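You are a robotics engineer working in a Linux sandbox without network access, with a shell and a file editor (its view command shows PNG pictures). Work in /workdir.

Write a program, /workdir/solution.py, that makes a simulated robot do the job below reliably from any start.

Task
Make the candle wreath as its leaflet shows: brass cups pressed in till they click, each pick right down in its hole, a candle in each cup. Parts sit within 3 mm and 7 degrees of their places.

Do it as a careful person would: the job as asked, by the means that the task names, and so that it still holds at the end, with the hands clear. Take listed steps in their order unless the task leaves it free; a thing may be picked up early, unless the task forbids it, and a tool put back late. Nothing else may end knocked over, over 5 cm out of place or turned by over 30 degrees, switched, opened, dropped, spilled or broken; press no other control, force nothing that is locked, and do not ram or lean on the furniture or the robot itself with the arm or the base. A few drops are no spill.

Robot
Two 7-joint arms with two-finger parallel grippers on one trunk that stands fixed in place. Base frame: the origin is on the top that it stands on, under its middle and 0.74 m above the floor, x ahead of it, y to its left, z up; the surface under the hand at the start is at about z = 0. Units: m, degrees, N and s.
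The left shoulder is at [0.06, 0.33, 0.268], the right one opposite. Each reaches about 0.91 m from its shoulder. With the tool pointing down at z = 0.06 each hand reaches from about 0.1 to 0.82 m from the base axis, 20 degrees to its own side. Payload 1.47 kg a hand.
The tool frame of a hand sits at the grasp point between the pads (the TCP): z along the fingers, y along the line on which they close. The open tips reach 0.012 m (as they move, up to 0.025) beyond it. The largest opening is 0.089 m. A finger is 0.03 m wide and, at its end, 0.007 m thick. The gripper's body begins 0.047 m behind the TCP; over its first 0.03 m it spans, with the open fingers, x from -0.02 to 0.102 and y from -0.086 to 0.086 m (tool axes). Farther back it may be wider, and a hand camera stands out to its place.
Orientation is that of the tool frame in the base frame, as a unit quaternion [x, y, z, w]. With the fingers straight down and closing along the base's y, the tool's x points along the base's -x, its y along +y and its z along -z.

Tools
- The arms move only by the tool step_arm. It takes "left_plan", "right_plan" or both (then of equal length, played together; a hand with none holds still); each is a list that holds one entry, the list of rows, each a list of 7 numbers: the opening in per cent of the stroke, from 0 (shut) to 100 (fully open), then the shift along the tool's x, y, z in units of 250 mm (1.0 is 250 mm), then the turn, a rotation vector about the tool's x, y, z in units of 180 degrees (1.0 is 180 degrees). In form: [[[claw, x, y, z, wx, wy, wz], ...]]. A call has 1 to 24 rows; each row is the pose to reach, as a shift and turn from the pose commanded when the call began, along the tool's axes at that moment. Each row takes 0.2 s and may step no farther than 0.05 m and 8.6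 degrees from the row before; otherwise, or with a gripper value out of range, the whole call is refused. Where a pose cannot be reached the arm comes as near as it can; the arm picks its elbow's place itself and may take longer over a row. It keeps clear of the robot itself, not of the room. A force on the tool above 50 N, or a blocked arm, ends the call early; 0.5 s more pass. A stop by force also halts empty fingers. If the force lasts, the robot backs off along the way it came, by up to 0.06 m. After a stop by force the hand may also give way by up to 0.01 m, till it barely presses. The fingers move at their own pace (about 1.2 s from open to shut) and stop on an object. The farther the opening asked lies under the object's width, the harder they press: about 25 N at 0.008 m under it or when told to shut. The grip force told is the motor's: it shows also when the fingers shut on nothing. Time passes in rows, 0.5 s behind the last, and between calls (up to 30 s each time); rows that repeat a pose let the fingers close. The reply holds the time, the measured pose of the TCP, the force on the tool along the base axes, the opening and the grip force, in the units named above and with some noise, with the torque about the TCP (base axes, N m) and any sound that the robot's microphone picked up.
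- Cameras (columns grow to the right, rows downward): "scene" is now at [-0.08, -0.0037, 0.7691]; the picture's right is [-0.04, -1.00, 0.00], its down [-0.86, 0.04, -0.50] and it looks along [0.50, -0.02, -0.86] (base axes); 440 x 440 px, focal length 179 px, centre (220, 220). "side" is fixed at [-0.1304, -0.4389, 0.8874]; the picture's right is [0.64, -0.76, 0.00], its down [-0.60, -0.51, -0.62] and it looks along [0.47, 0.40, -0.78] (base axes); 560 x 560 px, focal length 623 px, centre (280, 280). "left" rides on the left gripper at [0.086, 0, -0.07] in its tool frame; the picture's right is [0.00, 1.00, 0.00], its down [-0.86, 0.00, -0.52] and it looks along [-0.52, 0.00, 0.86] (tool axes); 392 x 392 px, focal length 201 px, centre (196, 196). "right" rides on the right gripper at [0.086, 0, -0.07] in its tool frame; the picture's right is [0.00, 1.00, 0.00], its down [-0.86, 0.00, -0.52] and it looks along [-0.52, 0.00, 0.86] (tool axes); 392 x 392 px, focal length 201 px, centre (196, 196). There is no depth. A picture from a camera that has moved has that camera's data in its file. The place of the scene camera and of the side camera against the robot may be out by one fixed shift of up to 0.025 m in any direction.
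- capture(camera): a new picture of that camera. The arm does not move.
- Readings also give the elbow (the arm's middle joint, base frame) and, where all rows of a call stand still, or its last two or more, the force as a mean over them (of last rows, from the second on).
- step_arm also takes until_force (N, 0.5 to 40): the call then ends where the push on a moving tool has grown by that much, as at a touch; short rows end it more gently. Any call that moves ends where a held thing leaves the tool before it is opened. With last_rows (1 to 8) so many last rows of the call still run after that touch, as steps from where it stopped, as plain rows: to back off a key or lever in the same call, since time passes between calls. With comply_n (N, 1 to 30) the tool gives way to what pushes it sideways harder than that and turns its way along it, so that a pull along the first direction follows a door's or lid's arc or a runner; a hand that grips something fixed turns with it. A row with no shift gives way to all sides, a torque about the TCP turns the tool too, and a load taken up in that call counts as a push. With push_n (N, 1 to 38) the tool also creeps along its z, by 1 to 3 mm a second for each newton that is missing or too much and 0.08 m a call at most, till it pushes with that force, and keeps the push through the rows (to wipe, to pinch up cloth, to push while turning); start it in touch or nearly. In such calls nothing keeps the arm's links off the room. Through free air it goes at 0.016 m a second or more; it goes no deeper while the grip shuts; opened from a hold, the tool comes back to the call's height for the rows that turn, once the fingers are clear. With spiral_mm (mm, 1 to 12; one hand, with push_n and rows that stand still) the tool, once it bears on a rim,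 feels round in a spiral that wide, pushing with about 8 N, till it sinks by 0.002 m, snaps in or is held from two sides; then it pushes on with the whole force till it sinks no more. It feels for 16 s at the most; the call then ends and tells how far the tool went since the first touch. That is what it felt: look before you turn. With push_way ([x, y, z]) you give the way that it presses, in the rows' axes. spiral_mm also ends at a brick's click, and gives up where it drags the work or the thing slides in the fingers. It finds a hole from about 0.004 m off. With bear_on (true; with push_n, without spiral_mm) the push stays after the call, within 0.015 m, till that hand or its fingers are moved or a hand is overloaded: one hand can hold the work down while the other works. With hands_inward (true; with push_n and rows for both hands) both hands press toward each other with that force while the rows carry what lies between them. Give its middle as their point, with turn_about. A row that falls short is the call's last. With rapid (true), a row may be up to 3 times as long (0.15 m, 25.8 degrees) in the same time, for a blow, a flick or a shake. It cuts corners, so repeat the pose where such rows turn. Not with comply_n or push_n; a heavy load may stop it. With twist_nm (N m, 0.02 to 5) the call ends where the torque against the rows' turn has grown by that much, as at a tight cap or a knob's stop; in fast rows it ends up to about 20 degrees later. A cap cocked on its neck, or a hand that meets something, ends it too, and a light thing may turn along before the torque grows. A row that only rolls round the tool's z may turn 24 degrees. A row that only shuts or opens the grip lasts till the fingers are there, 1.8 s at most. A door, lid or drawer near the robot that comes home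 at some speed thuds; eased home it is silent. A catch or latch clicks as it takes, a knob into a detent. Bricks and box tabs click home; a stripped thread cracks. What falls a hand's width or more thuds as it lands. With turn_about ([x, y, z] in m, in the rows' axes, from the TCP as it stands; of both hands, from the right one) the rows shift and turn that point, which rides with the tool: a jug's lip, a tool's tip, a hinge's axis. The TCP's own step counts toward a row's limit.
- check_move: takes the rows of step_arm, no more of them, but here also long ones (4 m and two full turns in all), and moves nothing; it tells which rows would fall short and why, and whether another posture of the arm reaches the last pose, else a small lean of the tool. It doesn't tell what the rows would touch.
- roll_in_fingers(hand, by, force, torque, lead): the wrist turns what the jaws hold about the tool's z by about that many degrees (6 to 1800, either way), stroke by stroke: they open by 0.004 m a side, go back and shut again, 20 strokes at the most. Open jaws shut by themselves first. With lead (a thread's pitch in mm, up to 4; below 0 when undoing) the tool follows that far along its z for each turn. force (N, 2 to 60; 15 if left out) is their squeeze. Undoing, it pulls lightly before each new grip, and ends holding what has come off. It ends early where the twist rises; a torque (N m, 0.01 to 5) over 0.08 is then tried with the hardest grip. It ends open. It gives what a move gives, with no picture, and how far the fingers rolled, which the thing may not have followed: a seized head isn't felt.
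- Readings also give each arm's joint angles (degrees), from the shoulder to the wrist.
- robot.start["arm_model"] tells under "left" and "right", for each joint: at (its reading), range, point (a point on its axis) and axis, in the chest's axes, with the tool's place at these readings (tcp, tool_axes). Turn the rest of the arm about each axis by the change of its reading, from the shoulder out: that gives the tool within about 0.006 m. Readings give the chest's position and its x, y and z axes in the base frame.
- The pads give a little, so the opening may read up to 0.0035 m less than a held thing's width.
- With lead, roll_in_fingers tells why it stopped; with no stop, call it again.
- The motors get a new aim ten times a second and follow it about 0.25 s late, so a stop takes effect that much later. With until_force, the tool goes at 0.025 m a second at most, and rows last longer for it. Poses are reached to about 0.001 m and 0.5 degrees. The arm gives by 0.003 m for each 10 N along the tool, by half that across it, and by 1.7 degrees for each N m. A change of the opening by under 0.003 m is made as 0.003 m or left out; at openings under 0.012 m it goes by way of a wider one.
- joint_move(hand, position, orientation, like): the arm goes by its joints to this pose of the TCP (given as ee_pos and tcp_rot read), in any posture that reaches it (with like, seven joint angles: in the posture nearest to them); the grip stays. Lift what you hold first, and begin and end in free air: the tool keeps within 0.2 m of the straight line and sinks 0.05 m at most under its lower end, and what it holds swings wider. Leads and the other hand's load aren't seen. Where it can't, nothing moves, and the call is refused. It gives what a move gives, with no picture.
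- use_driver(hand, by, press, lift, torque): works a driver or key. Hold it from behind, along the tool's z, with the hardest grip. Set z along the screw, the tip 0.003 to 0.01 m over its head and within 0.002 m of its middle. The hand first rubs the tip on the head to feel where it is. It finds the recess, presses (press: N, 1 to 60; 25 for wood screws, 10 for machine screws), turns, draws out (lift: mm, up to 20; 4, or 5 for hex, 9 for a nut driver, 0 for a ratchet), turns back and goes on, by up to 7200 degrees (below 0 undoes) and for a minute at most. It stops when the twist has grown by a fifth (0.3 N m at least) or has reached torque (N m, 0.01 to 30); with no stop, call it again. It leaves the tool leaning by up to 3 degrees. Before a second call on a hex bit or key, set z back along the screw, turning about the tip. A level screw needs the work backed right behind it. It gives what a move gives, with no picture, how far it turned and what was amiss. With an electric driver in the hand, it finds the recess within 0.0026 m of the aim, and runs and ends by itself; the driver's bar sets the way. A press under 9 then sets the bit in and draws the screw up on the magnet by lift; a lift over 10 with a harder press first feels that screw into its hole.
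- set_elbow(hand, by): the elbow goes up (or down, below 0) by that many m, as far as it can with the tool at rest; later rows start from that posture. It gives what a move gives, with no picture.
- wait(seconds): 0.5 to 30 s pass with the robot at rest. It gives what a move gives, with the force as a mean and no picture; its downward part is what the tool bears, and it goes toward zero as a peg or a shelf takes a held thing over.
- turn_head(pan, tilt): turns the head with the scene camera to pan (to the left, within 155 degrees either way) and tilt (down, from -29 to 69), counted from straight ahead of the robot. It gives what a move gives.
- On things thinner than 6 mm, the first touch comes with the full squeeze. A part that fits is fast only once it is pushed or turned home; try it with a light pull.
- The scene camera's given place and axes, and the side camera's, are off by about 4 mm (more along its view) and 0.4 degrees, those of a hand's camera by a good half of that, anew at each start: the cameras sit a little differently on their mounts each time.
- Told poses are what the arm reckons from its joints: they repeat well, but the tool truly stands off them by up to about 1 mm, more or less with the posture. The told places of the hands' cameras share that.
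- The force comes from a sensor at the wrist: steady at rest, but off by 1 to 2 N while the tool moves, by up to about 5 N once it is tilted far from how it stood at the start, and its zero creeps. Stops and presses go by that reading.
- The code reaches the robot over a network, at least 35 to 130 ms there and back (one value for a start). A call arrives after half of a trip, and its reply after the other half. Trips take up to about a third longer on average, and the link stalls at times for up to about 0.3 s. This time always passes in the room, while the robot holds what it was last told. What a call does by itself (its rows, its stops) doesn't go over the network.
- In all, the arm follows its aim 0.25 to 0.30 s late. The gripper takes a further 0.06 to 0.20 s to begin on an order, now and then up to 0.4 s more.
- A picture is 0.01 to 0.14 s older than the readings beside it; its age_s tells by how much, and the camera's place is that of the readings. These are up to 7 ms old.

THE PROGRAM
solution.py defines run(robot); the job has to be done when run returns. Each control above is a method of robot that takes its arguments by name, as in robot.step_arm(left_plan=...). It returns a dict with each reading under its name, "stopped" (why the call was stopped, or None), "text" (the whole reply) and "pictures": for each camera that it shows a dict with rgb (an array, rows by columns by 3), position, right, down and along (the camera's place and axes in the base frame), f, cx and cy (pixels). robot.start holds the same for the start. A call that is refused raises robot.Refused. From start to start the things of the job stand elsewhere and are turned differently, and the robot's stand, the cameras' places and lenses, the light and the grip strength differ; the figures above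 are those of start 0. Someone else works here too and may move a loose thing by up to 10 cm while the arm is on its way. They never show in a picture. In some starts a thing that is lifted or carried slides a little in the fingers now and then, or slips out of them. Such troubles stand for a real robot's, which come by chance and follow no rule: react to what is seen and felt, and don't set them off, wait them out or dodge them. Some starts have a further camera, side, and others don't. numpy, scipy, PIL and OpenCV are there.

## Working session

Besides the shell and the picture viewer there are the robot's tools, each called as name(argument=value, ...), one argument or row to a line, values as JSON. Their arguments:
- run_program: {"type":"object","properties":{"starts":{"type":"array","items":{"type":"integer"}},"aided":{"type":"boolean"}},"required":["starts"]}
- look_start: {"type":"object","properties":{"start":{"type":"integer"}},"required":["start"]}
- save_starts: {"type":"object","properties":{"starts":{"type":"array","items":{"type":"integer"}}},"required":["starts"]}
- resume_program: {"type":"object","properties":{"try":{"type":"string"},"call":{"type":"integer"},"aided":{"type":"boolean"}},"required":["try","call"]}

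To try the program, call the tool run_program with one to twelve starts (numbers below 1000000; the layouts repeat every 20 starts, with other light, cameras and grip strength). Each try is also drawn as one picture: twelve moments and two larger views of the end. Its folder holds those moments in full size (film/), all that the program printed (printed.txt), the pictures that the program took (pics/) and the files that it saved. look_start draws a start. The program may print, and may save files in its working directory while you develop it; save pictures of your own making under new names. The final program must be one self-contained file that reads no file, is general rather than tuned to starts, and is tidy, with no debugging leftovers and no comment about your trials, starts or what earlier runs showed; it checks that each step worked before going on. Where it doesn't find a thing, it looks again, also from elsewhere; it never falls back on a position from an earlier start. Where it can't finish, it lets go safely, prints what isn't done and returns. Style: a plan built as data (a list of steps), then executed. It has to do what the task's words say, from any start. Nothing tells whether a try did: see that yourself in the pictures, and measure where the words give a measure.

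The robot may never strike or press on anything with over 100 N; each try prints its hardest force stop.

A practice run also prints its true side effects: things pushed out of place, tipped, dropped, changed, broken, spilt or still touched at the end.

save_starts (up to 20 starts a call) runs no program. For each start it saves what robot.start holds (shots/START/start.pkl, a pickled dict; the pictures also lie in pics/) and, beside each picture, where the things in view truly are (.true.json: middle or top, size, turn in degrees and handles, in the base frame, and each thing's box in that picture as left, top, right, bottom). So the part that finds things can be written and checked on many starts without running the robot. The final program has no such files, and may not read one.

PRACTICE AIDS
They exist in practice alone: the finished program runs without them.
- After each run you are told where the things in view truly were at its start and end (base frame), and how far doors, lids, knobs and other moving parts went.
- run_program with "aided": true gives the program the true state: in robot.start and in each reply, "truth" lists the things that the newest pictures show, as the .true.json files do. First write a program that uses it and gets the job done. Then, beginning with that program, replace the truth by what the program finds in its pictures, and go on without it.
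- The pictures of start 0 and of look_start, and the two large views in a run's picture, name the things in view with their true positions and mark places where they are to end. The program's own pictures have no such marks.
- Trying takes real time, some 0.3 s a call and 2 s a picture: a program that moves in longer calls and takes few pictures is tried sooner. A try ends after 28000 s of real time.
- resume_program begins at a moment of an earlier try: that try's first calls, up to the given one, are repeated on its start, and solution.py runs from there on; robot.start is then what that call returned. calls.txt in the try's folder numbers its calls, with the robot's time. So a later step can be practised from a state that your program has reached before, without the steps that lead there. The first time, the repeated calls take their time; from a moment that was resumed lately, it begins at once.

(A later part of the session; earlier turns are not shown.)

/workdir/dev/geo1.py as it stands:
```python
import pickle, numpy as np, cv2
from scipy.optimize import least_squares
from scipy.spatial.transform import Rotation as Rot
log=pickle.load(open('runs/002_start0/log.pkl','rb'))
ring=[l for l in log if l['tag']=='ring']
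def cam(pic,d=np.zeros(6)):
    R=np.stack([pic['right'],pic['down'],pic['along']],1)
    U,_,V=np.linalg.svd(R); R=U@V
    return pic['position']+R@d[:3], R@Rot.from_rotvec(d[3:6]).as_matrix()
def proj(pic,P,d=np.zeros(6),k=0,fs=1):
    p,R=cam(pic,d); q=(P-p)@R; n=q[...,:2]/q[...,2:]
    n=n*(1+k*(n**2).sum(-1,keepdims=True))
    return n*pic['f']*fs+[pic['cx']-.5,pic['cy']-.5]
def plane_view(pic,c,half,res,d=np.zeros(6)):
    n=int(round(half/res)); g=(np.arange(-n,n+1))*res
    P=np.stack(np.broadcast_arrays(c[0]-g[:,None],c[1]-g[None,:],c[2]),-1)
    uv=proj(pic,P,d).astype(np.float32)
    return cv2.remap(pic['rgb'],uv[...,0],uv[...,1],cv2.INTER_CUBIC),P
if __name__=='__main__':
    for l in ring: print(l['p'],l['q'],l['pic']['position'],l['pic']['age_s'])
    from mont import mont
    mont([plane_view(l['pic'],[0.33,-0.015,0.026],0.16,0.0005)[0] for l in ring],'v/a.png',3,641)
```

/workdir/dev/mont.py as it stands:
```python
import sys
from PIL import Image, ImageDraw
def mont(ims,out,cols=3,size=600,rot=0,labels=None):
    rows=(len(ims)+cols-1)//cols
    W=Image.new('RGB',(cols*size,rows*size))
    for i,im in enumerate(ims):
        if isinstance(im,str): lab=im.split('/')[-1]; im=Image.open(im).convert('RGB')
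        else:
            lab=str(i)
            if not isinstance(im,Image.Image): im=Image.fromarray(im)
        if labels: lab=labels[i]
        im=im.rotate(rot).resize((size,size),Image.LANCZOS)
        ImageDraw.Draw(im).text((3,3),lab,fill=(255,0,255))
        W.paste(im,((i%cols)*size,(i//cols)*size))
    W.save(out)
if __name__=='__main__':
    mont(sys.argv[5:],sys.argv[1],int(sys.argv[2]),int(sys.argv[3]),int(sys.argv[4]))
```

run_program(
  starts=[0],
  aided=true,
)

```text
start 0: the program ran to its end; ended at 66 s after 56 calls; force stops 0; side effects: none; picture: runs/003_start0/film.png
truly, at the start (base frame, m): red candle middle [0.435, -0.295, 0.055], turned -90.0 degrees; boxwood pick middle [0.225, -0.295, 0.045], turned -90.0 degrees; sunflower pick middle [0.365, -0.225, 0.039], turned -90.0 degrees; eucalyptus pick middle [0.295, -0.295, 0.045], turned -90.0 degrees; red candle middle [0.435, -0.225, 0.055], turned -90.0 degrees; boxwood pick middle [0.225, -0.225, 0.045], turned -90.0 degrees; check pompom pick middle [0.365, -0.295, 0.045], turned -90.0 degrees; eucalyptus pick middle [0.295, -0.225, 0.045], turned -90.0 degrees; red candle middle [0.435, 0.265, 0.055], turned -90.0 degrees; boxwood pick middle [0.225, 0.265, 0.045], turned -90.0 degrees; sunflower pick middle [0.365, 0.195, 0.039], turned -90.0 degrees; eucalyptus pick middle [0.295, 0.265, 0.045], turned -90.0 degrees; red candle middle [0.435, 0.195, 0.055], turned -90.0 degrees; boxwood pick middle [0.225, 0.195, 0.045], turned -90.0 degrees; check pompom pick middle [0.365, 0.265, 0.045], turned -90.0 degrees; eucalyptus pick middle [0.295, 0.195, 0.045], turned -90.0 degrees
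truly, at the end (base frame, m): red candle middle [0.435, -0.295, 0.055], turned -90.0 degrees; boxwood pick middle [0.225, -0.295, 0.045], turned -90.0 degrees; sunflower pick middle [0.365, -0.225, 0.039], turned -90.0 degrees; eucalyptus pick middle [0.295, -0.295, 0.045], turned -90.0 degrees; red candle middle [0.435, -0.225, 0.055], turned -90.0 degrees; boxwood pick middle [0.225, -0.225, 0.045], turned -90.0 degrees; check pompom pick middle [0.365, -0.295, 0.045], turned -90.0 degrees; eucalyptus pick middle [0.295, -0.225, 0.045], turned -90.0 degrees; red candle middle [0.435, 0.265, 0.055], turned -90.0 degrees; boxwood pick middle [0.225, 0.265, 0.045], turned -90.0 degrees; sunflower pick middle [0.365, 0.195, 0.039], turned -90.0 degrees; eucalyptus pick middle [0.295, 0.265, 0.045], turned -90.0 degrees; red candle middle [0.435, 0.195, 0.055], turned -90.0 degrees; boxwood pick middle [0.225, 0.195, 0.045], turned -90.0 degrees; check pompom pick middle [0.365, 0.265, 0.045], turned -90.0 degrees; eucalyptus pick middle [0.295, 0.195, 0.045], turned -90.0 degrees
 0.1, 45.2, -10.8] None
left jump t 30.6 err [-0.  -0.5 -0.6] 0.17 want [-13.7 -26.6  -0.  161.3  -0.   45.3  36.3] got [-13.7, -26.5, 0.0, 161.3, 0.2, 45.3, 36.2] None
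left jump t 32.7 err [-0.1 -0.1 -0.1] 0.23 want [-15.2 -30.7  -0.  164.1  -0.   46.6  94.8] got [-15.5, -30.9, 0.3, 164.2, 0.3, 46.5, 94.8] None
left jump t 35.4 err [0.2 0.3 0.2] 0.16 want [  3.2 -41.7   0.  148.5   0.   73.2   3.2] got [3.2, -41.6, -0.1, 148.4, 0.0, 73.3, 3.0] None
right jump t 37.5 err [-0.4  0.3 -0.4] 0.16 want [ 54.9   0.7  -0.  118.1  -0.   61.2 -35.1] got [49.1, 0.6, 6.0, 118.2, -0.3, 61.0, -34.8] None
right jump t 39.5 err [-0.1  0.1 -0.3] 0.12 want [ 53.2  -5.   -0.  136.6  -0.   48.4 -96.8] got [48.2, -5.0, 5.0, 136.6, 0.6, 48.3, -97.3] None
right jump t 41.6 err [-0.2  0.2 -0.2] 0.3 want [ 51.4  -0.2  -0.  132.7  -0.   47.4 -38.6] got [45.0, 0.0, 6.4, 132.5, 0.1, 47.6, -38.9] None
right jump t 44.1 err [-0.1  0.1  0.2] 0.26 want [ 46.6  -0.8  -0.  131.9  -0.   48.9  46.6] got [41.0, -0.6, 5.7, 131.6, 0.0, 49.2, 46.7] None
right jump t 46.8 err [-0.3 -0.2 -0.1] 0.14 want [ 46.7  -8.   -0.  139.8  -0.   48.2 136.7] got [45.0, -8.2, 1.7, 140.1, 0.3, 47.9, 136.4] None
right jump t 48.6 err [-0.4 -0.4 -0.3] 0.37 want [  1.2 -40.5  -0.  154.5   0.   66.   91.3] got [-0.1, -40.7, 0.9, 154.7, 1.0, 65.8, 90.1] None
right jump t 51.0 err [ 0.5 -0.1  0.6] 0.28 want [ 11.2 -25.3  -0.  144.4  -0.   60.9  11.2] got [11.2, -25.1, -0.1, 144.2, 0.1, 61.1, 10.9] None
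right jump t 53.4 err [-0.2  0.5 -0.2] 0.32 want [ 24.6 -33.9  -0.  150.5  -0.   63.4 -65.3] got [24.9, -33.7, 0.0, 150.4, -0.2, 63.5, -65.0] None
right jump t 55.7 err [-0.5 -0.1 -0.2] 0.11 want [ -15.   -31.6   -0.   164.7   -0.    46.9 -135. ] got [-16.3, -31.7, 1.4, 164.8, 1.1, 46.9, -135.9] None
right jump t 57.8 err [-0.5 -0.  -0.4] 0.25 want [-14.1 -27.2  -0.  161.7  -0.   45.5 -74.1] got [-14.8, -27.0, 0.9, 161.6, 0.4, 45.7, -74.5] None
right jump t 59.8 err [ 0.4 -0.3 -0.1] 0.28 want [-16.5 -24.2  -0.  159.5  -0.   44.7 -16.5] got [-17.1, -24.0, 0.6, 159.3, 0.5, 44.8, -16.9] None
right jump t 61.6 err [-0.2 -0.4 -0.4] 0.24 want [-19.3 -24.6  -0.  159.8  -0.   44.8  30.7] got [-19.6, -24.6, 0.1, 159.9, 0.3, 44.7, 30.3] None
right jump t 63.6 err [ 0.1 -0.1 -0. ] 0.4 want [-21.1 -28.3  -0.  162.5  -0.   45.9  89. ] got [-21.8, -28.3, 0.8, 162.5, 0.7, 45.8, 88.7] None
right jump t 66.3 err [ 0.3 -0.2  0.4] 0.47 want [ -3.2 -41.7  -0.  148.5   0.   73.2  -3.2] got [-3.0, -41.8, 0.0, 148.6, -0.3, 73.1, -3.2] None
```

```bash
cd /workdir; cat > dev/t2.py <<'EOF'
import pickle,sys
from mont import mont
D=pickle.load(open(sys.argv[1]+'/log.pkl','rb'))
L=[l for l in D['log'] if l['tag']==sys.argv[2]]
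mont([l['pic']['rgb'] for l in L],'v/a.png',int(sys.argv[3]),392,180)
EOF
python3 dev/t2.py runs/003_start0 cups 5; sed -i 's/^        print(s.n,.jump t/        if 0: print(s.n,'"'"'jump t/; s/^    print(A\[1\].last.*$//' dev/ex2.py; cat dev/explore_base.py dev/kin.py dev/ex2.py > solution.py; head -30 runs/003_start0/printed.txt | cut -c1-200
```

```text
[ 0.33  -0.015  0.   ]
left jump t 2.0 err [-0.3  0.3 -0.6] 0.3 want [  3.2 -41.7   0.  148.5   0.   73.2 -86.8] got [3.1, -42.0, 0.1, 148.8, 0.0, 73.0, -86.9] None
right jump t 4.3 err [-0.3  0.3 -0.2] 0.2 want [ -3.2 -41.7  -0.  148.5   0.   73.2 -93.2] got [-3.5, -41.9, 0.3, 148.7, 0.3, 73.1, -93.2] None
t: 4.3
left_ee_pos: [0.3302, 0.315, 0.2497]
left_tcp_rot: [-0.706, 0.708, -0.001, 0.002]
left_ft_force: [-0.1, 0.1, -0.1]
left_torque: [-0.02, -0.01, 0.0]
left_opening: 0.0888
left_grip_force: 0.0
left_joint angles: [3.1, -42.0, 0.1, 148.8, 0.0, 73.0, -86.9]
left_elbow: [-0.097, 0.3391, 0.5208]
right_ee_pos: [0.3297, -0.3447, 0.2498]
right_tcp_rot: [0.708, 0.706, 0.001, 0.0]
right_ft_force: [-0.2, 0.2, 0.0]
right_torque: [-0.03, -0.03, 0.0]
right_opening: 0.0888
right_grip_force: 0.0
right_joint angles: [-3.5, -41.9, 0.3, 148.7, 0.3, 73.1, -93.2]
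right_elbow: [-0.0959, -0.32, 0.5211]
chest position: [-0.0, 0.0001, 0.268]
chest axes: [[1.0, 0.0, 0.0], [0.0, 1.0, 0.0], [0.0, 0.0, 1.0]]
head pan, tilt: [-2.6, 59.8]
left jump t 6.3 err [-0.5 -0.7  0.3] 0.24 want [ 56.9   5.4   0.  112.5   0.   62.2 -33.1] got [50.8, 5.5, 6.6, 112.3, -1.0, 62.3, -32.3] None
left jump t 8.4 err [-0.3  0.2 -0.5] 0.25 want [ 55.6  -0.5   0.  131.5   0.   48.9 -94.4] got [47.5, -0.6, 8.1, 131.7, -0.2, 48.8, -94.3] None
left jump t 10.4 err [-0.5  0.3  0. ] 0.2 want [ 53.7   4.1   0.  127.7   0.   48.3 -36.3] got [46.5, 4.0, 7.3, 127.8, -0.6, 48.3, -35.6] None
left jump t 13.0 err [0.  0.7 0.1] 0.26 want [ 49.2   3.2  -0.  127.1   0.   49.7  49.2] got [45.4, 3.0, 3.7, 127.3, -0.3, 49.6, 49.6] None
left jump t 15.7 err [-0.4  0.1 -0.1] 0.14 want [ 49.6  -3.9  -0.  135.4  -0.   48.5 139.6] got [44.0, -4.0, 5.6, 135.6, 0.6, 48.3, 139.1] None
left jump t 17.6 err [-0.3  0.5 -0.1] 0.23 want [  7.6 -39.9  -0.  154.2  -0.   65.7  97.6] got [6.2, -40.0, 1.0, 154.3, 0.9, 65.7, 96.4] None
left jump t 20.0 err [ 0.7 -0.4 -0. ] 0.28 want [ 16.1 -23.7  -0.  143.2   0.   60.5  16.1] got [15.9, -23.4, 0.2, 142.9, 0.1, 60.8, 16.0] None
```

View /workdir/v/a.png

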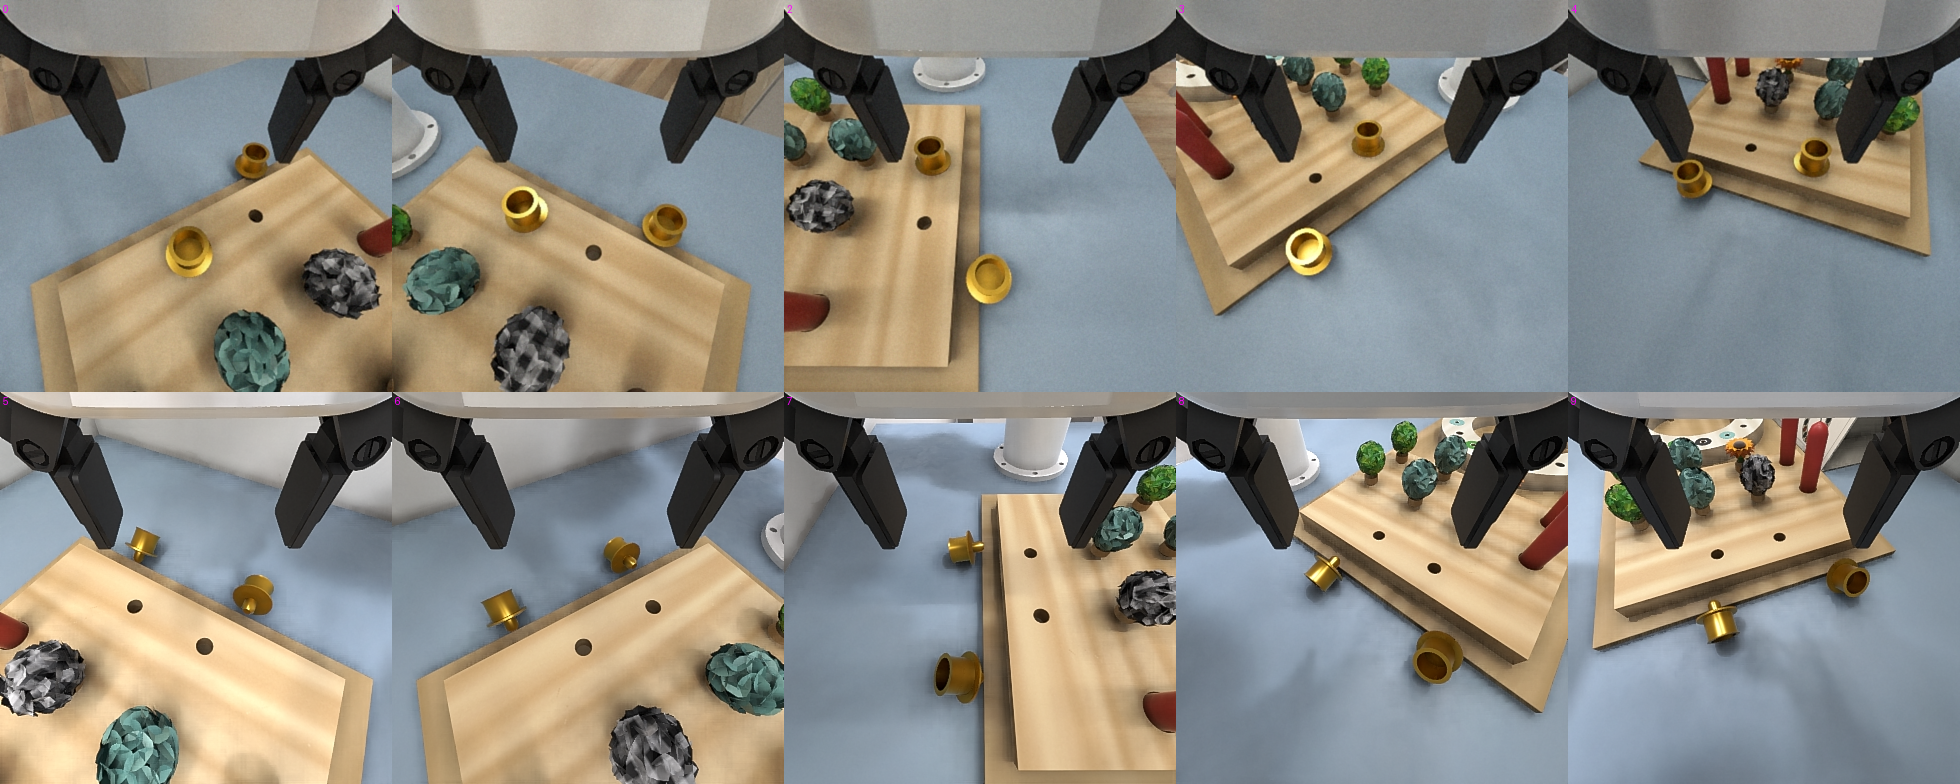

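run_program(
  starts=[1,2,6,7,8,12,18],
  aided=true,
)

```text
start 1: the program ran to its end; ended at 72 s after 56 calls; force stops 0; side effects: none; picture: runs/004_start1/film.png
truly, at the start (base frame, m): red candle middle [0.485, -0.245, 0.055], turned -90.0 degrees; boxwood pick middle [0.275, -0.245, 0.045], turned -90.0 degrees; sunflower pick middle [0.45, -0.132, 0.021], turned 129.0 degrees; eucalyptus pick middle [0.345, -0.245, 0.045], turned -90.0 degrees; red candle middle [0.485, -0.175, 0.055], turned -90.0 degrees; boxwood pick middle [0.275, -0.175, 0.045], turned -90.0 degrees; check pompom pick middle [0.415, -0.245, 0.045], turned -90.0 degrees; eucalyptus pick middle [0.345, -0.175, 0.045], turned -90.0 degrees; red candle middle [0.485, 0.315, 0.055], turned -90.0 degrees; boxwood pick middle [0.275, 0.315, 0.045], turned -90.0 degrees; sunflower pick middle [0.415, 0.245, 0.039], turned -90.0 degrees; eucalyptus pick middle [0.345, 0.315, 0.045], turned -90.0 degrees; red candle middle [0.485, 0.245, 0.055], turned -90.0 degrees; boxwood pick middle [0.275, 0.245, 0.045], turned -90.0 degrees; check pompom pick middle [0.415, 0.315, 0.045], turned -90.0 degrees; eucalyptus pick middle [0.345, 0.245, 0.045], turned -90.0 degrees
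truly, at the end (base frame, m): red candle middle [0.485, -0.245, 0.055], turned -90.0 degrees; boxwood pick middle [0.275, -0.245, 0.045], turned -90.0 degrees; sunflower pick middle [0.45, -0.132, 0.021], turned 129.0 degrees; eucalyptus pick middle [0.345, -0.245, 0.045], turned -90.0 degrees; red candle middle [0.485, -0.175, 0.055], turned -90.0 degrees; boxwood pick middle [0.275, -0.175, 0.045], turned -90.0 degrees; check pompom pick middle [0.415, -0.245, 0.045], turned -90.0 degrees; eucalyptus pick middle [0.345, -0.175, 0.045], turned -90.0 degrees; red candle middle [0.485, 0.315, 0.055], turned -90.0 degrees; boxwood pick middle [0.275, 0.315, 0.045], turned -90.0 degrees; sunflower pick middle [0.415, 0.245, 0.039], turned -90.0 degrees; eucalyptus pick middle [0.345, 0.315, 0.045], turned -90.0 degrees; red candle middle [0.485, 0.245, 0.055], turned -90.0 degrees; boxwood pick middle [0.275, 0.245, 0.045], turned -90.0 degrees; check pompom pick middle [0.415, 0.315, 0.045], turned -90.0 degrees; eucalyptus pick middle [0.345, 0.245, 0.045], turned -90.0 degrees
[0.38  0.035 0.   ]

start 2: the program ran to its end; ended at 68 s after 56 calls; force stops 0; side effects: none; picture: runs/004_start2/film.png
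truly, at the start (base frame, m): red candle middle [0.485, -0.245, 0.055], turned -90.0 degrees; boxwood pick middle [0.275, -0.245, 0.045], turned -90.0 degrees; sunflower pick middle [0.415, -0.175, 0.039], turned -90.0 degrees; eucalyptus pick middle [0.345, -0.245, 0.045], turned -90.0 degrees; red candle middle [0.485, -0.175, 0.055], turned -90.0 degrees; boxwood pick middle [0.275, -0.175, 0.045], turned -90.0 degrees; check pompom pick middle [0.415, -0.245, 0.045], turned -90.0 degrees; eucalyptus pick middle [0.345, -0.175, 0.045], turned -90.0 degrees; red candle middle [0.485, 0.315, 0.055], turned -90.0 degrees; boxwood pick middle [0.275, 0.315, 0.045], turned -90.0 degrees; sunflower pick middle [0.415, 0.245, 0.039], turned -90.0 degrees; eucalyptus pick middle [0.345, 0.315, 0.045], turned -90.0 degrees; red candle middle [0.485, 0.245, 0.055], turned -90.0 degrees; boxwood pick middle [0.275, 0.245, 0.045], turned -90.0 degrees; check pompom pick middle [0.415, 0.315, 0.045], turned -90.0 degrees; eucalyptus pick middle [0.345, 0.245, 0.045], turned -90.0 degrees
truly, at the end (base frame, m): red candle middle [0.485, -0.245, 0.055], turned -90.0 degrees; boxwood pick middle [0.275, -0.245, 0.045], turned -90.0 degrees; sunflower pick middle [0.415, -0.175, 0.039], turned -90.0 degrees; eucalyptus pick middle [0.345, -0.245, 0.045], turned -90.0 degrees; red candle middle [0.485, -0.175, 0.055], turned -90.0 degrees; boxwood pick middle [0.275, -0.175, 0.045], turned -90.0 degrees; check pompom pick middle [0.415, -0.245, 0.045], turned -90.0 degrees; eucalyptus pick middle [0.345, -0.175, 0.045], turned -90.0 degrees; red candle middle [0.485, 0.315, 0.055], turned -90.0 degrees; boxwood pick middle [0.275, 0.315, 0.045], turned -90.0 degrees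; sunflower pick middle [0.415, 0.245, 0.039], turned -90.0 degrees; eucalyptus pick middle [0.345, 0.315, 0.045], turned -90.0 degrees; red candle middle [0.485, 0.245, 0.055], turned -90.0 degrees; boxwood pick middle [0.275, 0.245, 0.045], turned -90.0 degrees; check pompom pick middle [0.415, 0.315, 0.045], turned -90.0 degrees; eucalyptus pick middle [0.345, 0.245, 0.045], turned -90.0 degrees
[0.38  0.035 0.   ]

start 6: the program ran to its end; ended at 73 s after 56 calls; force stops 0; side effects: none; picture: runs/004_start6/film.png
truly, at the start (base frame, m): red candle middle [0.485, -0.245, 0.055], turned -90.0 degrees; boxwood pick middle [0.275, -0.245, 0.045], turned -90.0 degrees; sunflower pick middle [0.415, -0.175, 0.039], turned -90.0 degrees; eucalyptus pick middle [0.345, -0.245, 0.045], turned -90.0 degrees; red candle middle [0.485, -0.175, 0.055], turned -90.0 degrees; boxwood pick middle [0.275, -0.175, 0.045], turned -90.0 degrees; check pompom pick middle [0.415, -0.245, 0.045], turned -90.0 degrees; eucalyptus pick middle [0.345, -0.175, 0.045], turned -90.0 degrees; red candle middle [0.485, 0.315, 0.055], turned -90.0 degrees; boxwood pick middle [0.275, 0.315, 0.045], turned -90.0 degrees; sunflower pick middle [0.415, 0.245, 0.039], turned -90.0 degrees; eucalyptus pick middle [0.345, 0.315, 0.045], turned -90.0 degrees; red candle middle [0.485, 0.245, 0.055], turned -90.0 degrees; boxwood pick middle [0.275, 0.245, 0.045], turned -90.0 degrees; check pompom pick middle [0.415, 0.315, 0.045], turned -90.0 degrees; eucalyptus pick middle [0.345, 0.245, 0.045], turned -90.0 degrees
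truly, at the end (base frame, m): red candle middle [0.485, -0.245, 0.055], turned -90.0 degrees; boxwood pick middle [0.275, -0.245, 0.045], turned -90.0 degrees; sunflower pick middle [0.415, -0.175, 0.039], turned -90.0 degrees; eucalyptus pick middle [0.345, -0.245, 0.045], turned -90.0 degrees; red candle middle [0.485, -0.175, 0.055], turned -90.0 degrees; boxwood pick middle [0.275, -0.175, 0.045], turned -90.0 degrees; check pompom pick middle [0.415, -0.245, 0.045], turned -90.0 degrees; eucalyptus pick middle [0.345, -0.175, 0.045], turned -90.0 degrees; red candle middle [0.485, 0.315, 0.055], turned -90.0 degrees; boxwood pick middle [0.275, 0.315, 0.045], turned -90.0 degrees; sunflower pick middle [0.415, 0.245, 0.039], turned -90.0 degrees; eucalyptus pick middle [0.345, 0.315, 0.045], turned -90.0 degrees; red candle middle [0.485, 0.245, 0.055], turned -90.0 degrees; boxwood pick middle [0.275, 0.245, 0.045], turned -90.0 degrees; check pompom pick middle [0.415, 0.315, 0.045], turned -90.0 degrees; eucalyptus pick middle [0.345, 0.245, 0.045], turned -90.0 degrees
[0.38  0.035 0.   ]

start 7: the program ran to its end; ended at 67 s after 56 calls; force stops 0; side effects: none; picture: runs/004_start7/film.png
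truly, at the start (base frame, m): red candle middle [0.485, -0.245, 0.055], turned -90.0 degrees; boxwood pick middle [0.275, -0.245, 0.045], turned -90.0 degrees; sunflower pick middle [0.415, -0.175, 0.039], turned -90.0 degrees; eucalyptus pick middle [0.345, -0.245, 0.045], turned -90.0 degrees; red candle middle [0.485, -0.175, 0.055], turned -90.0 degrees; boxwood pick middle [0.275, -0.175, 0.045], turned -90.0 degrees; check pompom pick middle [0.415, -0.245, 0.045], turned -90.0 degrees; eucalyptus pick middle [0.345, -0.175, 0.045], turned -90.0 degrees; red candle middle [0.485, 0.315, 0.055], turned -90.0 degrees; boxwood pick middle [0.275, 0.315, 0.045], turned -90.0 degrees; sunflower pick middle [0.415, 0.245, 0.039], turned -90.0 degrees; eucalyptus pick middle [0.345, 0.315, 0.045], turned -90.0 degrees; red candle middle [0.485, 0.245, 0.055], turned -90.0 degrees; boxwood pick middle [0.275, 0.245, 0.045], turned -90.0 degrees; check pompom pick middle [0.415, 0.315, 0.045], turned -90.0 degrees; eucalyptus pick middle [0.345, 0.245, 0.045], turned -90.0 degrees
truly, at the end (base frame, m): red candle middle [0.485, -0.245, 0.055], turned -90.0 degrees; boxwood pick middle [0.275, -0.245, 0.045], turned -90.0 degrees; sunflower pick middle [0.415, -0.175, 0.039], turned -90.0 degrees; eucalyptus pick middle [0.345, -0.245, 0.045], turned -90.0 degrees; red candle middle [0.485, -0.175, 0.055], turned -90.0 degrees; boxwood pick middle [0.275, -0.175, 0.045], turned -90.0 degrees; check pompom pick middle [0.415, -0.245, 0.045], turned -90.0 degrees; eucalyptus pick middle [0.345, -0.175, 0.045], turned -90.0 degrees; red candle middle [0.485, 0.315, 0.055], turned -90.0 degrees; boxwood pick middle [0.275, 0.315, 0.045], turned -90.0 degrees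; sunflower pick middle [0.415, 0.245, 0.039], turned -90.0 degrees; eucalyptus pick middle [0.345, 0.315, 0.045], turned -90.0 degrees; red candle middle [0.485, 0.245, 0.055], turned -90.0 degrees; boxwood pick middle [0.275, 0.245, 0.045], turned -90.0 degrees; check pompom pick middle [0.415, 0.315, 0.045], turned -90.0 degrees; eucalyptus pick middle [0.345, 0.245, 0.045], turned -90.0 degrees
[0.38  0.035 0.   ]

start 8: the program ran to its end; ended at 68 s after 56 calls; force stops 0; side effects: none; picture: runs/004_start8/film.png
truly, at the start (base frame, m): red candle middle [0.435, -0.295, 0.055], turned -90.0 degrees; boxwood pick middle [0.225, -0.295, 0.045], turned -90.0 degrees; sunflower pick middle [0.408, -0.178, 0.021], turned 113.0 degrees; eucalyptus pick middle [0.295, -0.295, 0.045], turned -90.0 degrees; red candle middle [0.435, -0.225, 0.055], turned -90.0 degrees; boxwood pick middle [0.225, -0.225, 0.045], turned -90.0 degrees; check pompom pick middle [0.365, -0.295, 0.045], turned -90.0 degrees; eucalyptus pick middle [0.295, -0.225, 0.045], turned -90.0 degrees; red candle middle [0.435, 0.265, 0.055], turned -90.0 degrees; boxwood pick middle [0.225, 0.265, 0.045], turned -90.0 degrees; sunflower pick middle [0.365, 0.195, 0.039], turned -90.0 degrees; eucalyptus pick middle [0.295, 0.265, 0.045], turned -90.0 degrees; red candle middle [0.435, 0.195, 0.055], turned -90.0 degrees; boxwood pick middle [0.225, 0.195, 0.045], turned -90.0 degrees; check pompom pick middle [0.365, 0.265, 0.045], turned -90.0 degrees; eucalyptus pick middle [0.295, 0.195, 0.045], turned -90.0 degrees
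truly, at the end (base frame, m): red candle middle [0.435, -0.295, 0.055], turned -90.0 degrees; boxwood pick middle [0.225, -0.295, 0.045], turned -90.0 degrees; sunflower pick middle [0.408, -0.178, 0.021], turned 113.0 degrees; eucalyptus pick middle [0.295, -0.295, 0.045], turned -90.0 degrees; red candle middle [0.435, -0.225, 0.055], turned -90.0 degrees; boxwood pick middle [0.225, -0.225, 0.045], turned -90.0 degrees; check pompom pick middle [0.365, -0.295, 0.045], turned -90.0 degrees; eucalyptus pick middle [0.295, -0.225, 0.045], turned -90.0 degrees; red candle middle [0.435, 0.265, 0.055], turned -90.0 degrees; boxwood pick middle [0.225, 0.265, 0.045], turned -90.0 degrees; sunflower pick middle [0.365, 0.195, 0.039], turned -90.0 degrees; eucalyptus pick middle [0.295, 0.265, 0.045], turned -90.0 degrees; red candle middle [0.435, 0.195, 0.055], turned -90.0 degrees; boxwood pick middle [0.225, 0.195, 0.045], turned -90.0 degrees; check pompom pick middle [0.365, 0.265, 0.045], turned -90.0 degrees; eucalyptus pick middle [0.295, 0.195, 0.045], turned -90.0 degrees
[ 0.33  -0.015  0.   ]

start 12: the program ran to its end; ended at 64 s after 56 calls; force stops 0; side effects: none; picture: runs/004_start12/film.png
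truly, at the start (base frame, m): red candle middle [0.485, -0.195, 0.055], turned -90.0 degrees; boxwood pick middle [0.275, -0.195, 0.045], turned -90.0 degrees; sunflower pick middle [0.415, -0.125, 0.039], turned -90.0 degrees; eucalyptus pick middle [0.345, -0.195, 0.045], turned -90.0 degrees; red candle middle [0.485, -0.125, 0.055], turned -90.0 degrees; boxwood pick middle [0.275, -0.125, 0.045], turned -90.0 degrees; check pompom pick middle [0.415, -0.195, 0.045], turned -90.0 degrees; eucalyptus pick middle [0.345, -0.125, 0.045], turned -90.0 degrees; red candle middle [0.485, 0.365, 0.055], turned -90.0 degrees; boxwood pick middle [0.275, 0.365, 0.045], turned -90.0 degrees; sunflower pick middle [0.415, 0.295, 0.039], turned -90.0 degrees; eucalyptus pick middle [0.345, 0.365, 0.045], turned -90.0 degrees; red candle middle [0.485, 0.295, 0.055], turned -90.0 degrees; boxwood pick middle [0.275, 0.295, 0.045], turned -90.0 degrees; check pompom pick middle [0.415, 0.365, 0.045], turned -90.0 degrees; eucalyptus pick middle [0.345, 0.295, 0.045], turned -90.0 degrees
truly, at the end (base frame, m): red candle middle [0.485, -0.195, 0.055], turned -90.0 degrees; boxwood pick middle [0.275, -0.195, 0.045], turned -90.0 degrees; sunflower pick middle [0.415, -0.125, 0.039], turned -90.0 degrees; eucalyptus pick middle [0.345, -0.195, 0.045], turned -90.0 degrees; red candle middle [0.485, -0.125, 0.055], turned -90.0 degrees; boxwood pick middle [0.275, -0.125, 0.045], turned -90.0 degrees; check pompom pick middle [0.415, -0.195, 0.045], turned -90.0 degrees; eucalyptus pick middle [0.345, -0.125, 0.045], turned -90.0 degrees; red candle middle [0.485, 0.365, 0.055], turned -90.0 degrees; boxwood pick middle [0.275, 0.365, 0.045], turned -90.0 degrees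; sunflower pick middle [0.415, 0.295, 0.039], turned -90.0 degrees; eucalyptus pick middle [0.345, 0.365, 0.045], turned -90.0 degrees; red candle middle [0.485, 0.295, 0.055], turned -90.0 degrees; boxwood pick middle [0.275, 0.295, 0.045], turned -90.0 degrees; check pompom pick middle [0.415, 0.365, 0.045], turned -90.0 degrees; eucalyptus pick middle [0.345, 0.295, 0.045], turned -90.0 degrees
[0.38  0.085 0.   ]

start 18: the program ran to its end; ended at 69 s after 56 calls; force stops 0; side effects: none; picture: runs/004_start18/film.png
truly, at the start (base frame, m): red candle middle [0.485, -0.195, 0.055], turned -90.0 degrees; boxwood pick middle [0.275, -0.195, 0.045], turned -90.0 degrees; sunflower pick middle [0.415, -0.125, 0.039], turned -90.0 degrees; eucalyptus pick middle [0.345, -0.195, 0.045], turned -90.0 degrees; red candle middle [0.485, -0.125, 0.055], turned -90.0 degrees; boxwood pick middle [0.275, -0.125, 0.045], turned -90.0 degrees; check pompom pick middle [0.415, -0.195, 0.045], turned -90.0 degrees; eucalyptus pick middle [0.345, -0.125, 0.045], turned -90.0 degrees; red candle middle [0.485, 0.365, 0.055], turned -90.0 degrees; boxwood pick middle [0.275, 0.365, 0.045], turned -90.0 degrees; sunflower pick middle [0.415, 0.295, 0.039], turned -90.0 degrees; eucalyptus pick middle [0.345, 0.365, 0.045], turned -90.0 degrees; red candle middle [0.485, 0.295, 0.055], turned -90.0 degrees; boxwood pick middle [0.268, 0.231, 0.024], turned 84.0 degrees; check pompom pick middle [0.415, 0.365, 0.045], turned -90.0 degrees; eucalyptus pick middle [0.345, 0.295, 0.045], turned -90.0 degrees
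truly, at the end (base frame, m): red candle middle [0.485, -0.195, 0.055], turned -90.0 degrees; boxwood pick middle [0.275, -0.195, 0.045], turned -90.0 degrees; sunflower pick middle [0.415, -0.125, 0.039], turned -90.0 degrees; eucalyptus pick middle [0.345, -0.195, 0.045], turned -90.0 degrees; red candle middle [0.485, -0.125, 0.055], turned -90.0 degrees; boxwood pick middle [0.275, -0.125, 0.045], turned -90.0 degrees; check pompom pick middle [0.415, -0.195, 0.045], turned -90.0 degrees; eucalyptus pick middle [0.345, -0.125, 0.045], turned -90.0 degrees; red candle middle [0.485, 0.365, 0.055], turned -90.0 degrees; boxwood pick middle [0.275, 0.365, 0.045], turned -90.0 degrees; sunflower pick middle [0.415, 0.295, 0.039], turned -90.0 degrees; eucalyptus pick middle [0.345, 0.365, 0.045], turned -90.0 degrees; red candle middle [0.485, 0.295, 0.055], turned -90.0 degrees; boxwood pick middle [0.268, 0.231, 0.024], turned 84.0 degrees; check pompom pick middle [0.415, 0.365, 0.045], turned -90.0 degrees; eucalyptus pick middle [0.345, 0.295, 0.045], turned -90.0 degrees
[0.38  0.085 0.   ]
```

```bash
cd /workdir; cat > dev/geo3.py <<'EOF'
import glob,pickle,numpy as np
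from geo1 import proj,plane_view,cam
from scipy.optimize import least_squares
from scipy.ndimage import map_coordinates
import cv2
np.set_printoptions(precision=2,suppress=True,linewidth=170)
def sample(pic,P,d):
    uv=proj(pic,P,d); im=pic['rgb'].astype(float)
    return np.stack([map_coordinates(im[...,c],[uv[...,1],uv[...,0]],order=1) for c in range(3)],-1)
def disc(pic,c,r,d,w=0.004):
    c=np.array(c,float)
    for it in range(3):
        th=np.arange(36)*np.pi/18; rr=r+np.linspace(-w,w,33)
        U=np.stack([np.cos(th),np.sin(th),0*th],1)
        S=sample(pic,c+U[:,None]*rr[None,:,None],d)
        g=np.maximum(np.diff(S.sum(-1),axis=1),0)**2; rm=(rr[1:]+rr[:-1])/2
        e=(g*rm).sum(1)/(g.sum(1)+1e-9)
        A=np.c_[U[:,:2],np.ones(36)]; x=np.linalg.lstsq(A,e,rcond=None)[0]
        c[:2]+=x[:2]; r=x[2]; w=0.0028
    return c,r,np.std(e-A@x)
T=np.zeros((301,301),np.float32)
for k in range(16): cv2.circle(T,(int(round(150-109*np.sin(k*np.pi/8))),int(round(150-109*np.cos(k*np.pi/8)))),5 if k%4==2 else 13,1,-1)
def calib(L,C,rad=None):
    obs=[]
    for i,l in enumerate(L):
        pic=l['pic']; v,P=plane_view(pic,C+[0,0,0.03],0.165,0.001)
        m=cv2.matchTemplate(-v.min(-1).astype(np.float32),T,cv2.TM_CCOEFF_NORMED); a,b=np.unravel_index(m.argmax(),m.shape); c0=P[a+150,b+150]
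        for k in range(16):
            a=k*np.pi/8; c,r,s=disc(pic,c0+0.109*np.array([np.cos(a),np.sin(a),0]),0.0055 if k%4==2 else 0.013,np.zeros(6),0.003)
            uv=proj(pic,c)
            if s<0.0003 and uv.min()>12 and uv.max()<380: obs.append((i,k,uv,r))
    def res(x):
        out=[]
        for i,k,uv,_ in obs:
            a=k*np.pi/8+x[4]; P=np.array([x[0]+x[3]*np.cos(a),x[1]+x[3]*np.sin(a),x[2]])
            out.append(proj(L[i]['pic'],P,x[5:11])-uv)
        return np.r_[np.ravel(out),(x[3]-rad)*1e5 if rad else 0]
    r=least_squares(res,np.r_[C[:2],0.03,0.11,0,np.zeros(6)],loss='soft_l1',f_scale=0.3,x_scale=0.01)
    return r,obs
if __name__=='__main__':
  for f in sorted(glob.glob('runs/00[34]*/log.pkl')):
    D=pickle.load(open(f,'rb')); C=D['C']; D['cal']={}
    for h in ('left','right'):
        L=[l for l in D['log'] if l['tag']=='ring' and l['hand']==h]
        r,obs=calib(L,C); x=r.x
        print(f[5:16],h[0],len(obs),'C',(x[:3]-C)*1000,'rad',round(x[3]*1000,2),'yaw',round(np.degrees(x[4]),2),'cam',x[5:8]*1000,np.degrees(x[8:11]),round(np.std(r.fun),2), np.median([o[3] for o in obs if o[1]%4==2]).round(4),np.median([o[3] for o in obs if o[1]%4!=2]).round(4))
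        D['cal'][h]=x
    pickle.dump(D,open(f,'wb'))
EOF
python3 dev/geo3.py
```

```text
003_start0/ l 72 C [  0.82  -0.17 166.17] rad 110.56 yaw -1.29 cam [   3.2    70.54 -121.07] [ 0.23 -0.77  0.78] 0.27 0.0056 0.013
003_start0/ r 34 C [-0.37 -0.5  23.01] rad 111.27 yaw -0.09 cam [ 1.51 -5.92  9.31] [0.06 0.25 0.26] 0.14 0.0061 0.0137
004_start1/ l 72 C [ 0.98 -0.6  67.94] rad 110.7 yaw -0.01 cam [  0.39  17.85 -33.4 ] [-0.08  0.03 -0.16] 0.06 0.0058 0.0133
004_start1/ r 56 C [-0.75  0.41 45.5 ] rad 110.9 yaw -0.36 cam [-2.71  8.14 -7.74] [-0.07 -0.15  0.33] 0.11 0.0057 0.0135
004_start12 l 70 C [ 0.93  1.06 55.99] rad 111.07 yaw 0.15 cam [ -0.09  14.59 -22.25] [-0.13 -0.07 -0.04] 0.12 0.006 0.0134
004_start12 r 71 C [ 0.3  -0.13 15.65] rad 110.95 yaw -0.54 cam [ 0.51 -7.9  11.45] [ 0.06 -0.31  0.3 ] 0.1 0.006 0.0134
004_start18 l 71 C [ 1.02  0.7  46.69] rad 111.34 yaw -0.19 cam [  1.58   7.56 -17.34] [0.15 0.02 0.38] 0.11 0.0059 0.0133
004_start18 r 65 C [-0.26 -0.44 39.03] rad 111.45 yaw -0.11 cam [ 0.33  1.06 -9.43] [ 0.   -0.05  0.04] 0.1 0.0061 0.0135
004_start2/ l 72 C [ 1.64  0.36 43.32] rad 111.39 yaw 0.15 cam [ -0.24   6.94 -13.27] [-0.1   0.19 -0.19] 0.14 0.0059 0.0133
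004_start2/ r 72 C [ 0.05 -0.31 43.88] rad 111.12 yaw -0.07 cam [  0.46   4.05 -12.54] [-0.03 -0.12 -0.04] 0.15 0.0054 0.0132
004_start6/ l 60 C [ -0.76  -0.17 157.64] rad 111.0 yaw -0.87 cam [   1.06   67.42 -103.88] [ 0.05 -0.38  0.93] 0.07 0.0057 0.0135
004_start6/ r 54 C [ 0.56  0.47 23.81] rad 111.5 yaw -0.01 cam [-2.18 -4.26  8.45] [-0.12  0.08 -0.17] 0.16 0.006 0.0136
004_start7/ l 66 C [1.13 1.21 4.31] rad 110.71 yaw 0.73 cam [ -1.38 -12.19  23.  ] [-0.04  0.33 -0.7 ] 0.14 0.0061 0.0134
004_start7/ r 72 C [ 0.09 -1.01 16.2 ] rad 111.33 yaw -0.29 cam [ 0.05 -8.19 12.97] [-0.01 -0.35  0.29] 0.06 0.0055 0.0133
004_start8/ l 72 C [ -0.66   1.36 161.66] rad 110.89 yaw -0.57 cam [   0.75   68.09 -113.37] [ 0.18 -0.44  0.67] 0.09 0.0058 0.0133
004_start8/ r 72 C [ 0.56 -0.29 16.79] rad 110.82 yaw 0.18 cam [ 0.61 -8.11 12.6 ] [-0.02  0.01  0.01] 0.08 0.0058 0.0134
```

```bash
cd /workdir; sed -i 's/return np.r_\[np.ravel(out),(x\[3\]-rad)\*1e5 if rad else 0\]/return np.r_[np.ravel(out),(x[3]-0.111)*1e5,(x[2]-0.030)*1e5,x[5:8]\/0.0025*0.5,x[8:11]\/0.004*0.5]/' dev/geo3.py; python3 dev/geo3.py
cat > dev/t3.py <<'EOF'
from geo3 import *
from mont import mont
D=pickle.load(open('runs/004_start2/log.pkl','rb')); C=D['C']
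ims=[]
for h,s in (('left',1),):
  L=[l for l in D['log'] if l['tag']=='rack' and l['hand']==h]
  for l in L:
    v,P=plane_view(l['pic'],C+[0,s*0.27,0.028],0.16,0.0005,D['cal'][h][5:]); v=v.copy()
    def px(x,y): return (int(round((0.16-x)/0.0005*16)),int(round((0.16-(y-0.27))/0.0005*16)))[::-1]
    for x in (-0.105,-0.035,0.035,0.105):
        for y in (0.21,0.28,0.35): cv2.circle(v,px(x,y),12*16,(255,0,255),1,shift=4)
    cv2.rectangle(v,px(-0.135,0.175),px(0.135,0.375),(255,0,255),1,shift=4)
    ims.append(v)
mont(ims,'v/a.png',3,641)
EOF
python3 dev/t3.py
```

```text
003_start0/ l 72 C [ 1.12 -0.46 30.  ] rad 111.0 yaw -0.48 cam [ 1.65  0.37 -5.52] [ 0.32 -0.4   0.06] 0.37 0.0056 0.013
003_start0/ r 34 C [-0.37 -0.49 30.  ] rad 111.0 yaw 0.1 cam [ 1.5  -2.29  3.85] [0.06 0.26 0.08] 0.19 0.0061 0.0137
004_start1/ l 72 C [ 0.97 -0.6  30.  ] rad 111.0 yaw -0.15 cam [ 0.56 -1.79 -1.55] [-0.07 -0.03 -0.04] 0.08 0.0058 0.0133
004_start1/ r 56 C [-0.76  0.42 30.  ] rad 111.0 yaw -0.11 cam [-2.98  0.11  5.32] [-0.07 -0.06  0.1 ] 0.16 0.0057 0.0135
004_start12 l 70 C [ 0.99  1.08 30.  ] rad 111.0 yaw 0.13 cam [-0.13  1.11  0.09] [-0.14 -0.06 -0.02] 0.13 0.006 0.0134
004_start12 r 71 C [ 0.28 -0.16 30.  ] rad 111.0 yaw -0.31 cam [ 0.14 -0.48 -0.92] [ 0.05 -0.23  0.09] 0.11 0.006 0.0134
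004_start18 l 71 C [ 1.01  0.69 30.  ] rad 111.0 yaw 0.04 cam [ 1.28 -1.05 -2.35] [0.15 0.08 0.17] 0.13 0.0059 0.0133
004_start18 r 65 C [-0.27 -0.43 30.  ] rad 111.0 yaw -0.08 cam [ 0.27 -3.6  -0.81] [ 0.   -0.03  0.  ] 0.12 0.0061 0.0135
004_start2/ l 72 C [ 1.67  0.36 30.  ] rad 111.0 yaw -0.01 cam [-0.02  0.11 -1.08] [-0.08  0.12 -0.05] 0.15 0.0059 0.0133
004_start2/ r 72 C [ 0.1  -0.29 30.  ] rad 111.0 yaw -0.07 cam [ 0.41 -3.1  -0.42] [-0.02 -0.1  -0.03] 0.15 0.0054 0.0132
004_start6/ l 60 C [-0.9  -0.12 30.  ] rad 111.0 yaw -0.07 cam [-0.56  1.28  5.27] [ 0.06 -0.02  0.23] 0.14 0.0057 0.0135
004_start6/ r 54 C [ 0.54  0.47 30.  ] rad 111.0 yaw -0.15 cam [-1.95 -0.94  4.15] [-0.1   0.03 -0.04] 0.18 0.006 0.0136
004_start7/ l 66 C [ 1.11  1.21 30.  ] rad 111.0 yaw 0.2 cam [-0.46  1.18  0.42] [-0.01  0.11 -0.22] 0.16 0.0061 0.0134
004_start7/ r 72 C [ 0.07 -0.99 30.  ] rad 111.0 yaw -0.07 cam [-0.29 -1.01  1.82] [-0.01 -0.26  0.09] 0.09 0.0055 0.0133
004_start8/ l 72 C [-0.78  1.22 30.  ] rad 111.0 yaw 0.2 cam [-1.07 -0.16 -0.97] [ 0.17 -0.05  0.01] 0.1 0.0058 0.0133
004_start8/ r 72 C [ 0.56 -0.26 30.  ] rad 111.0 yaw 0.19 cam [ 0.57 -1.24  0.92] [-0.01  0.02 -0.  ] 0.09 0.0058 0.0134
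```

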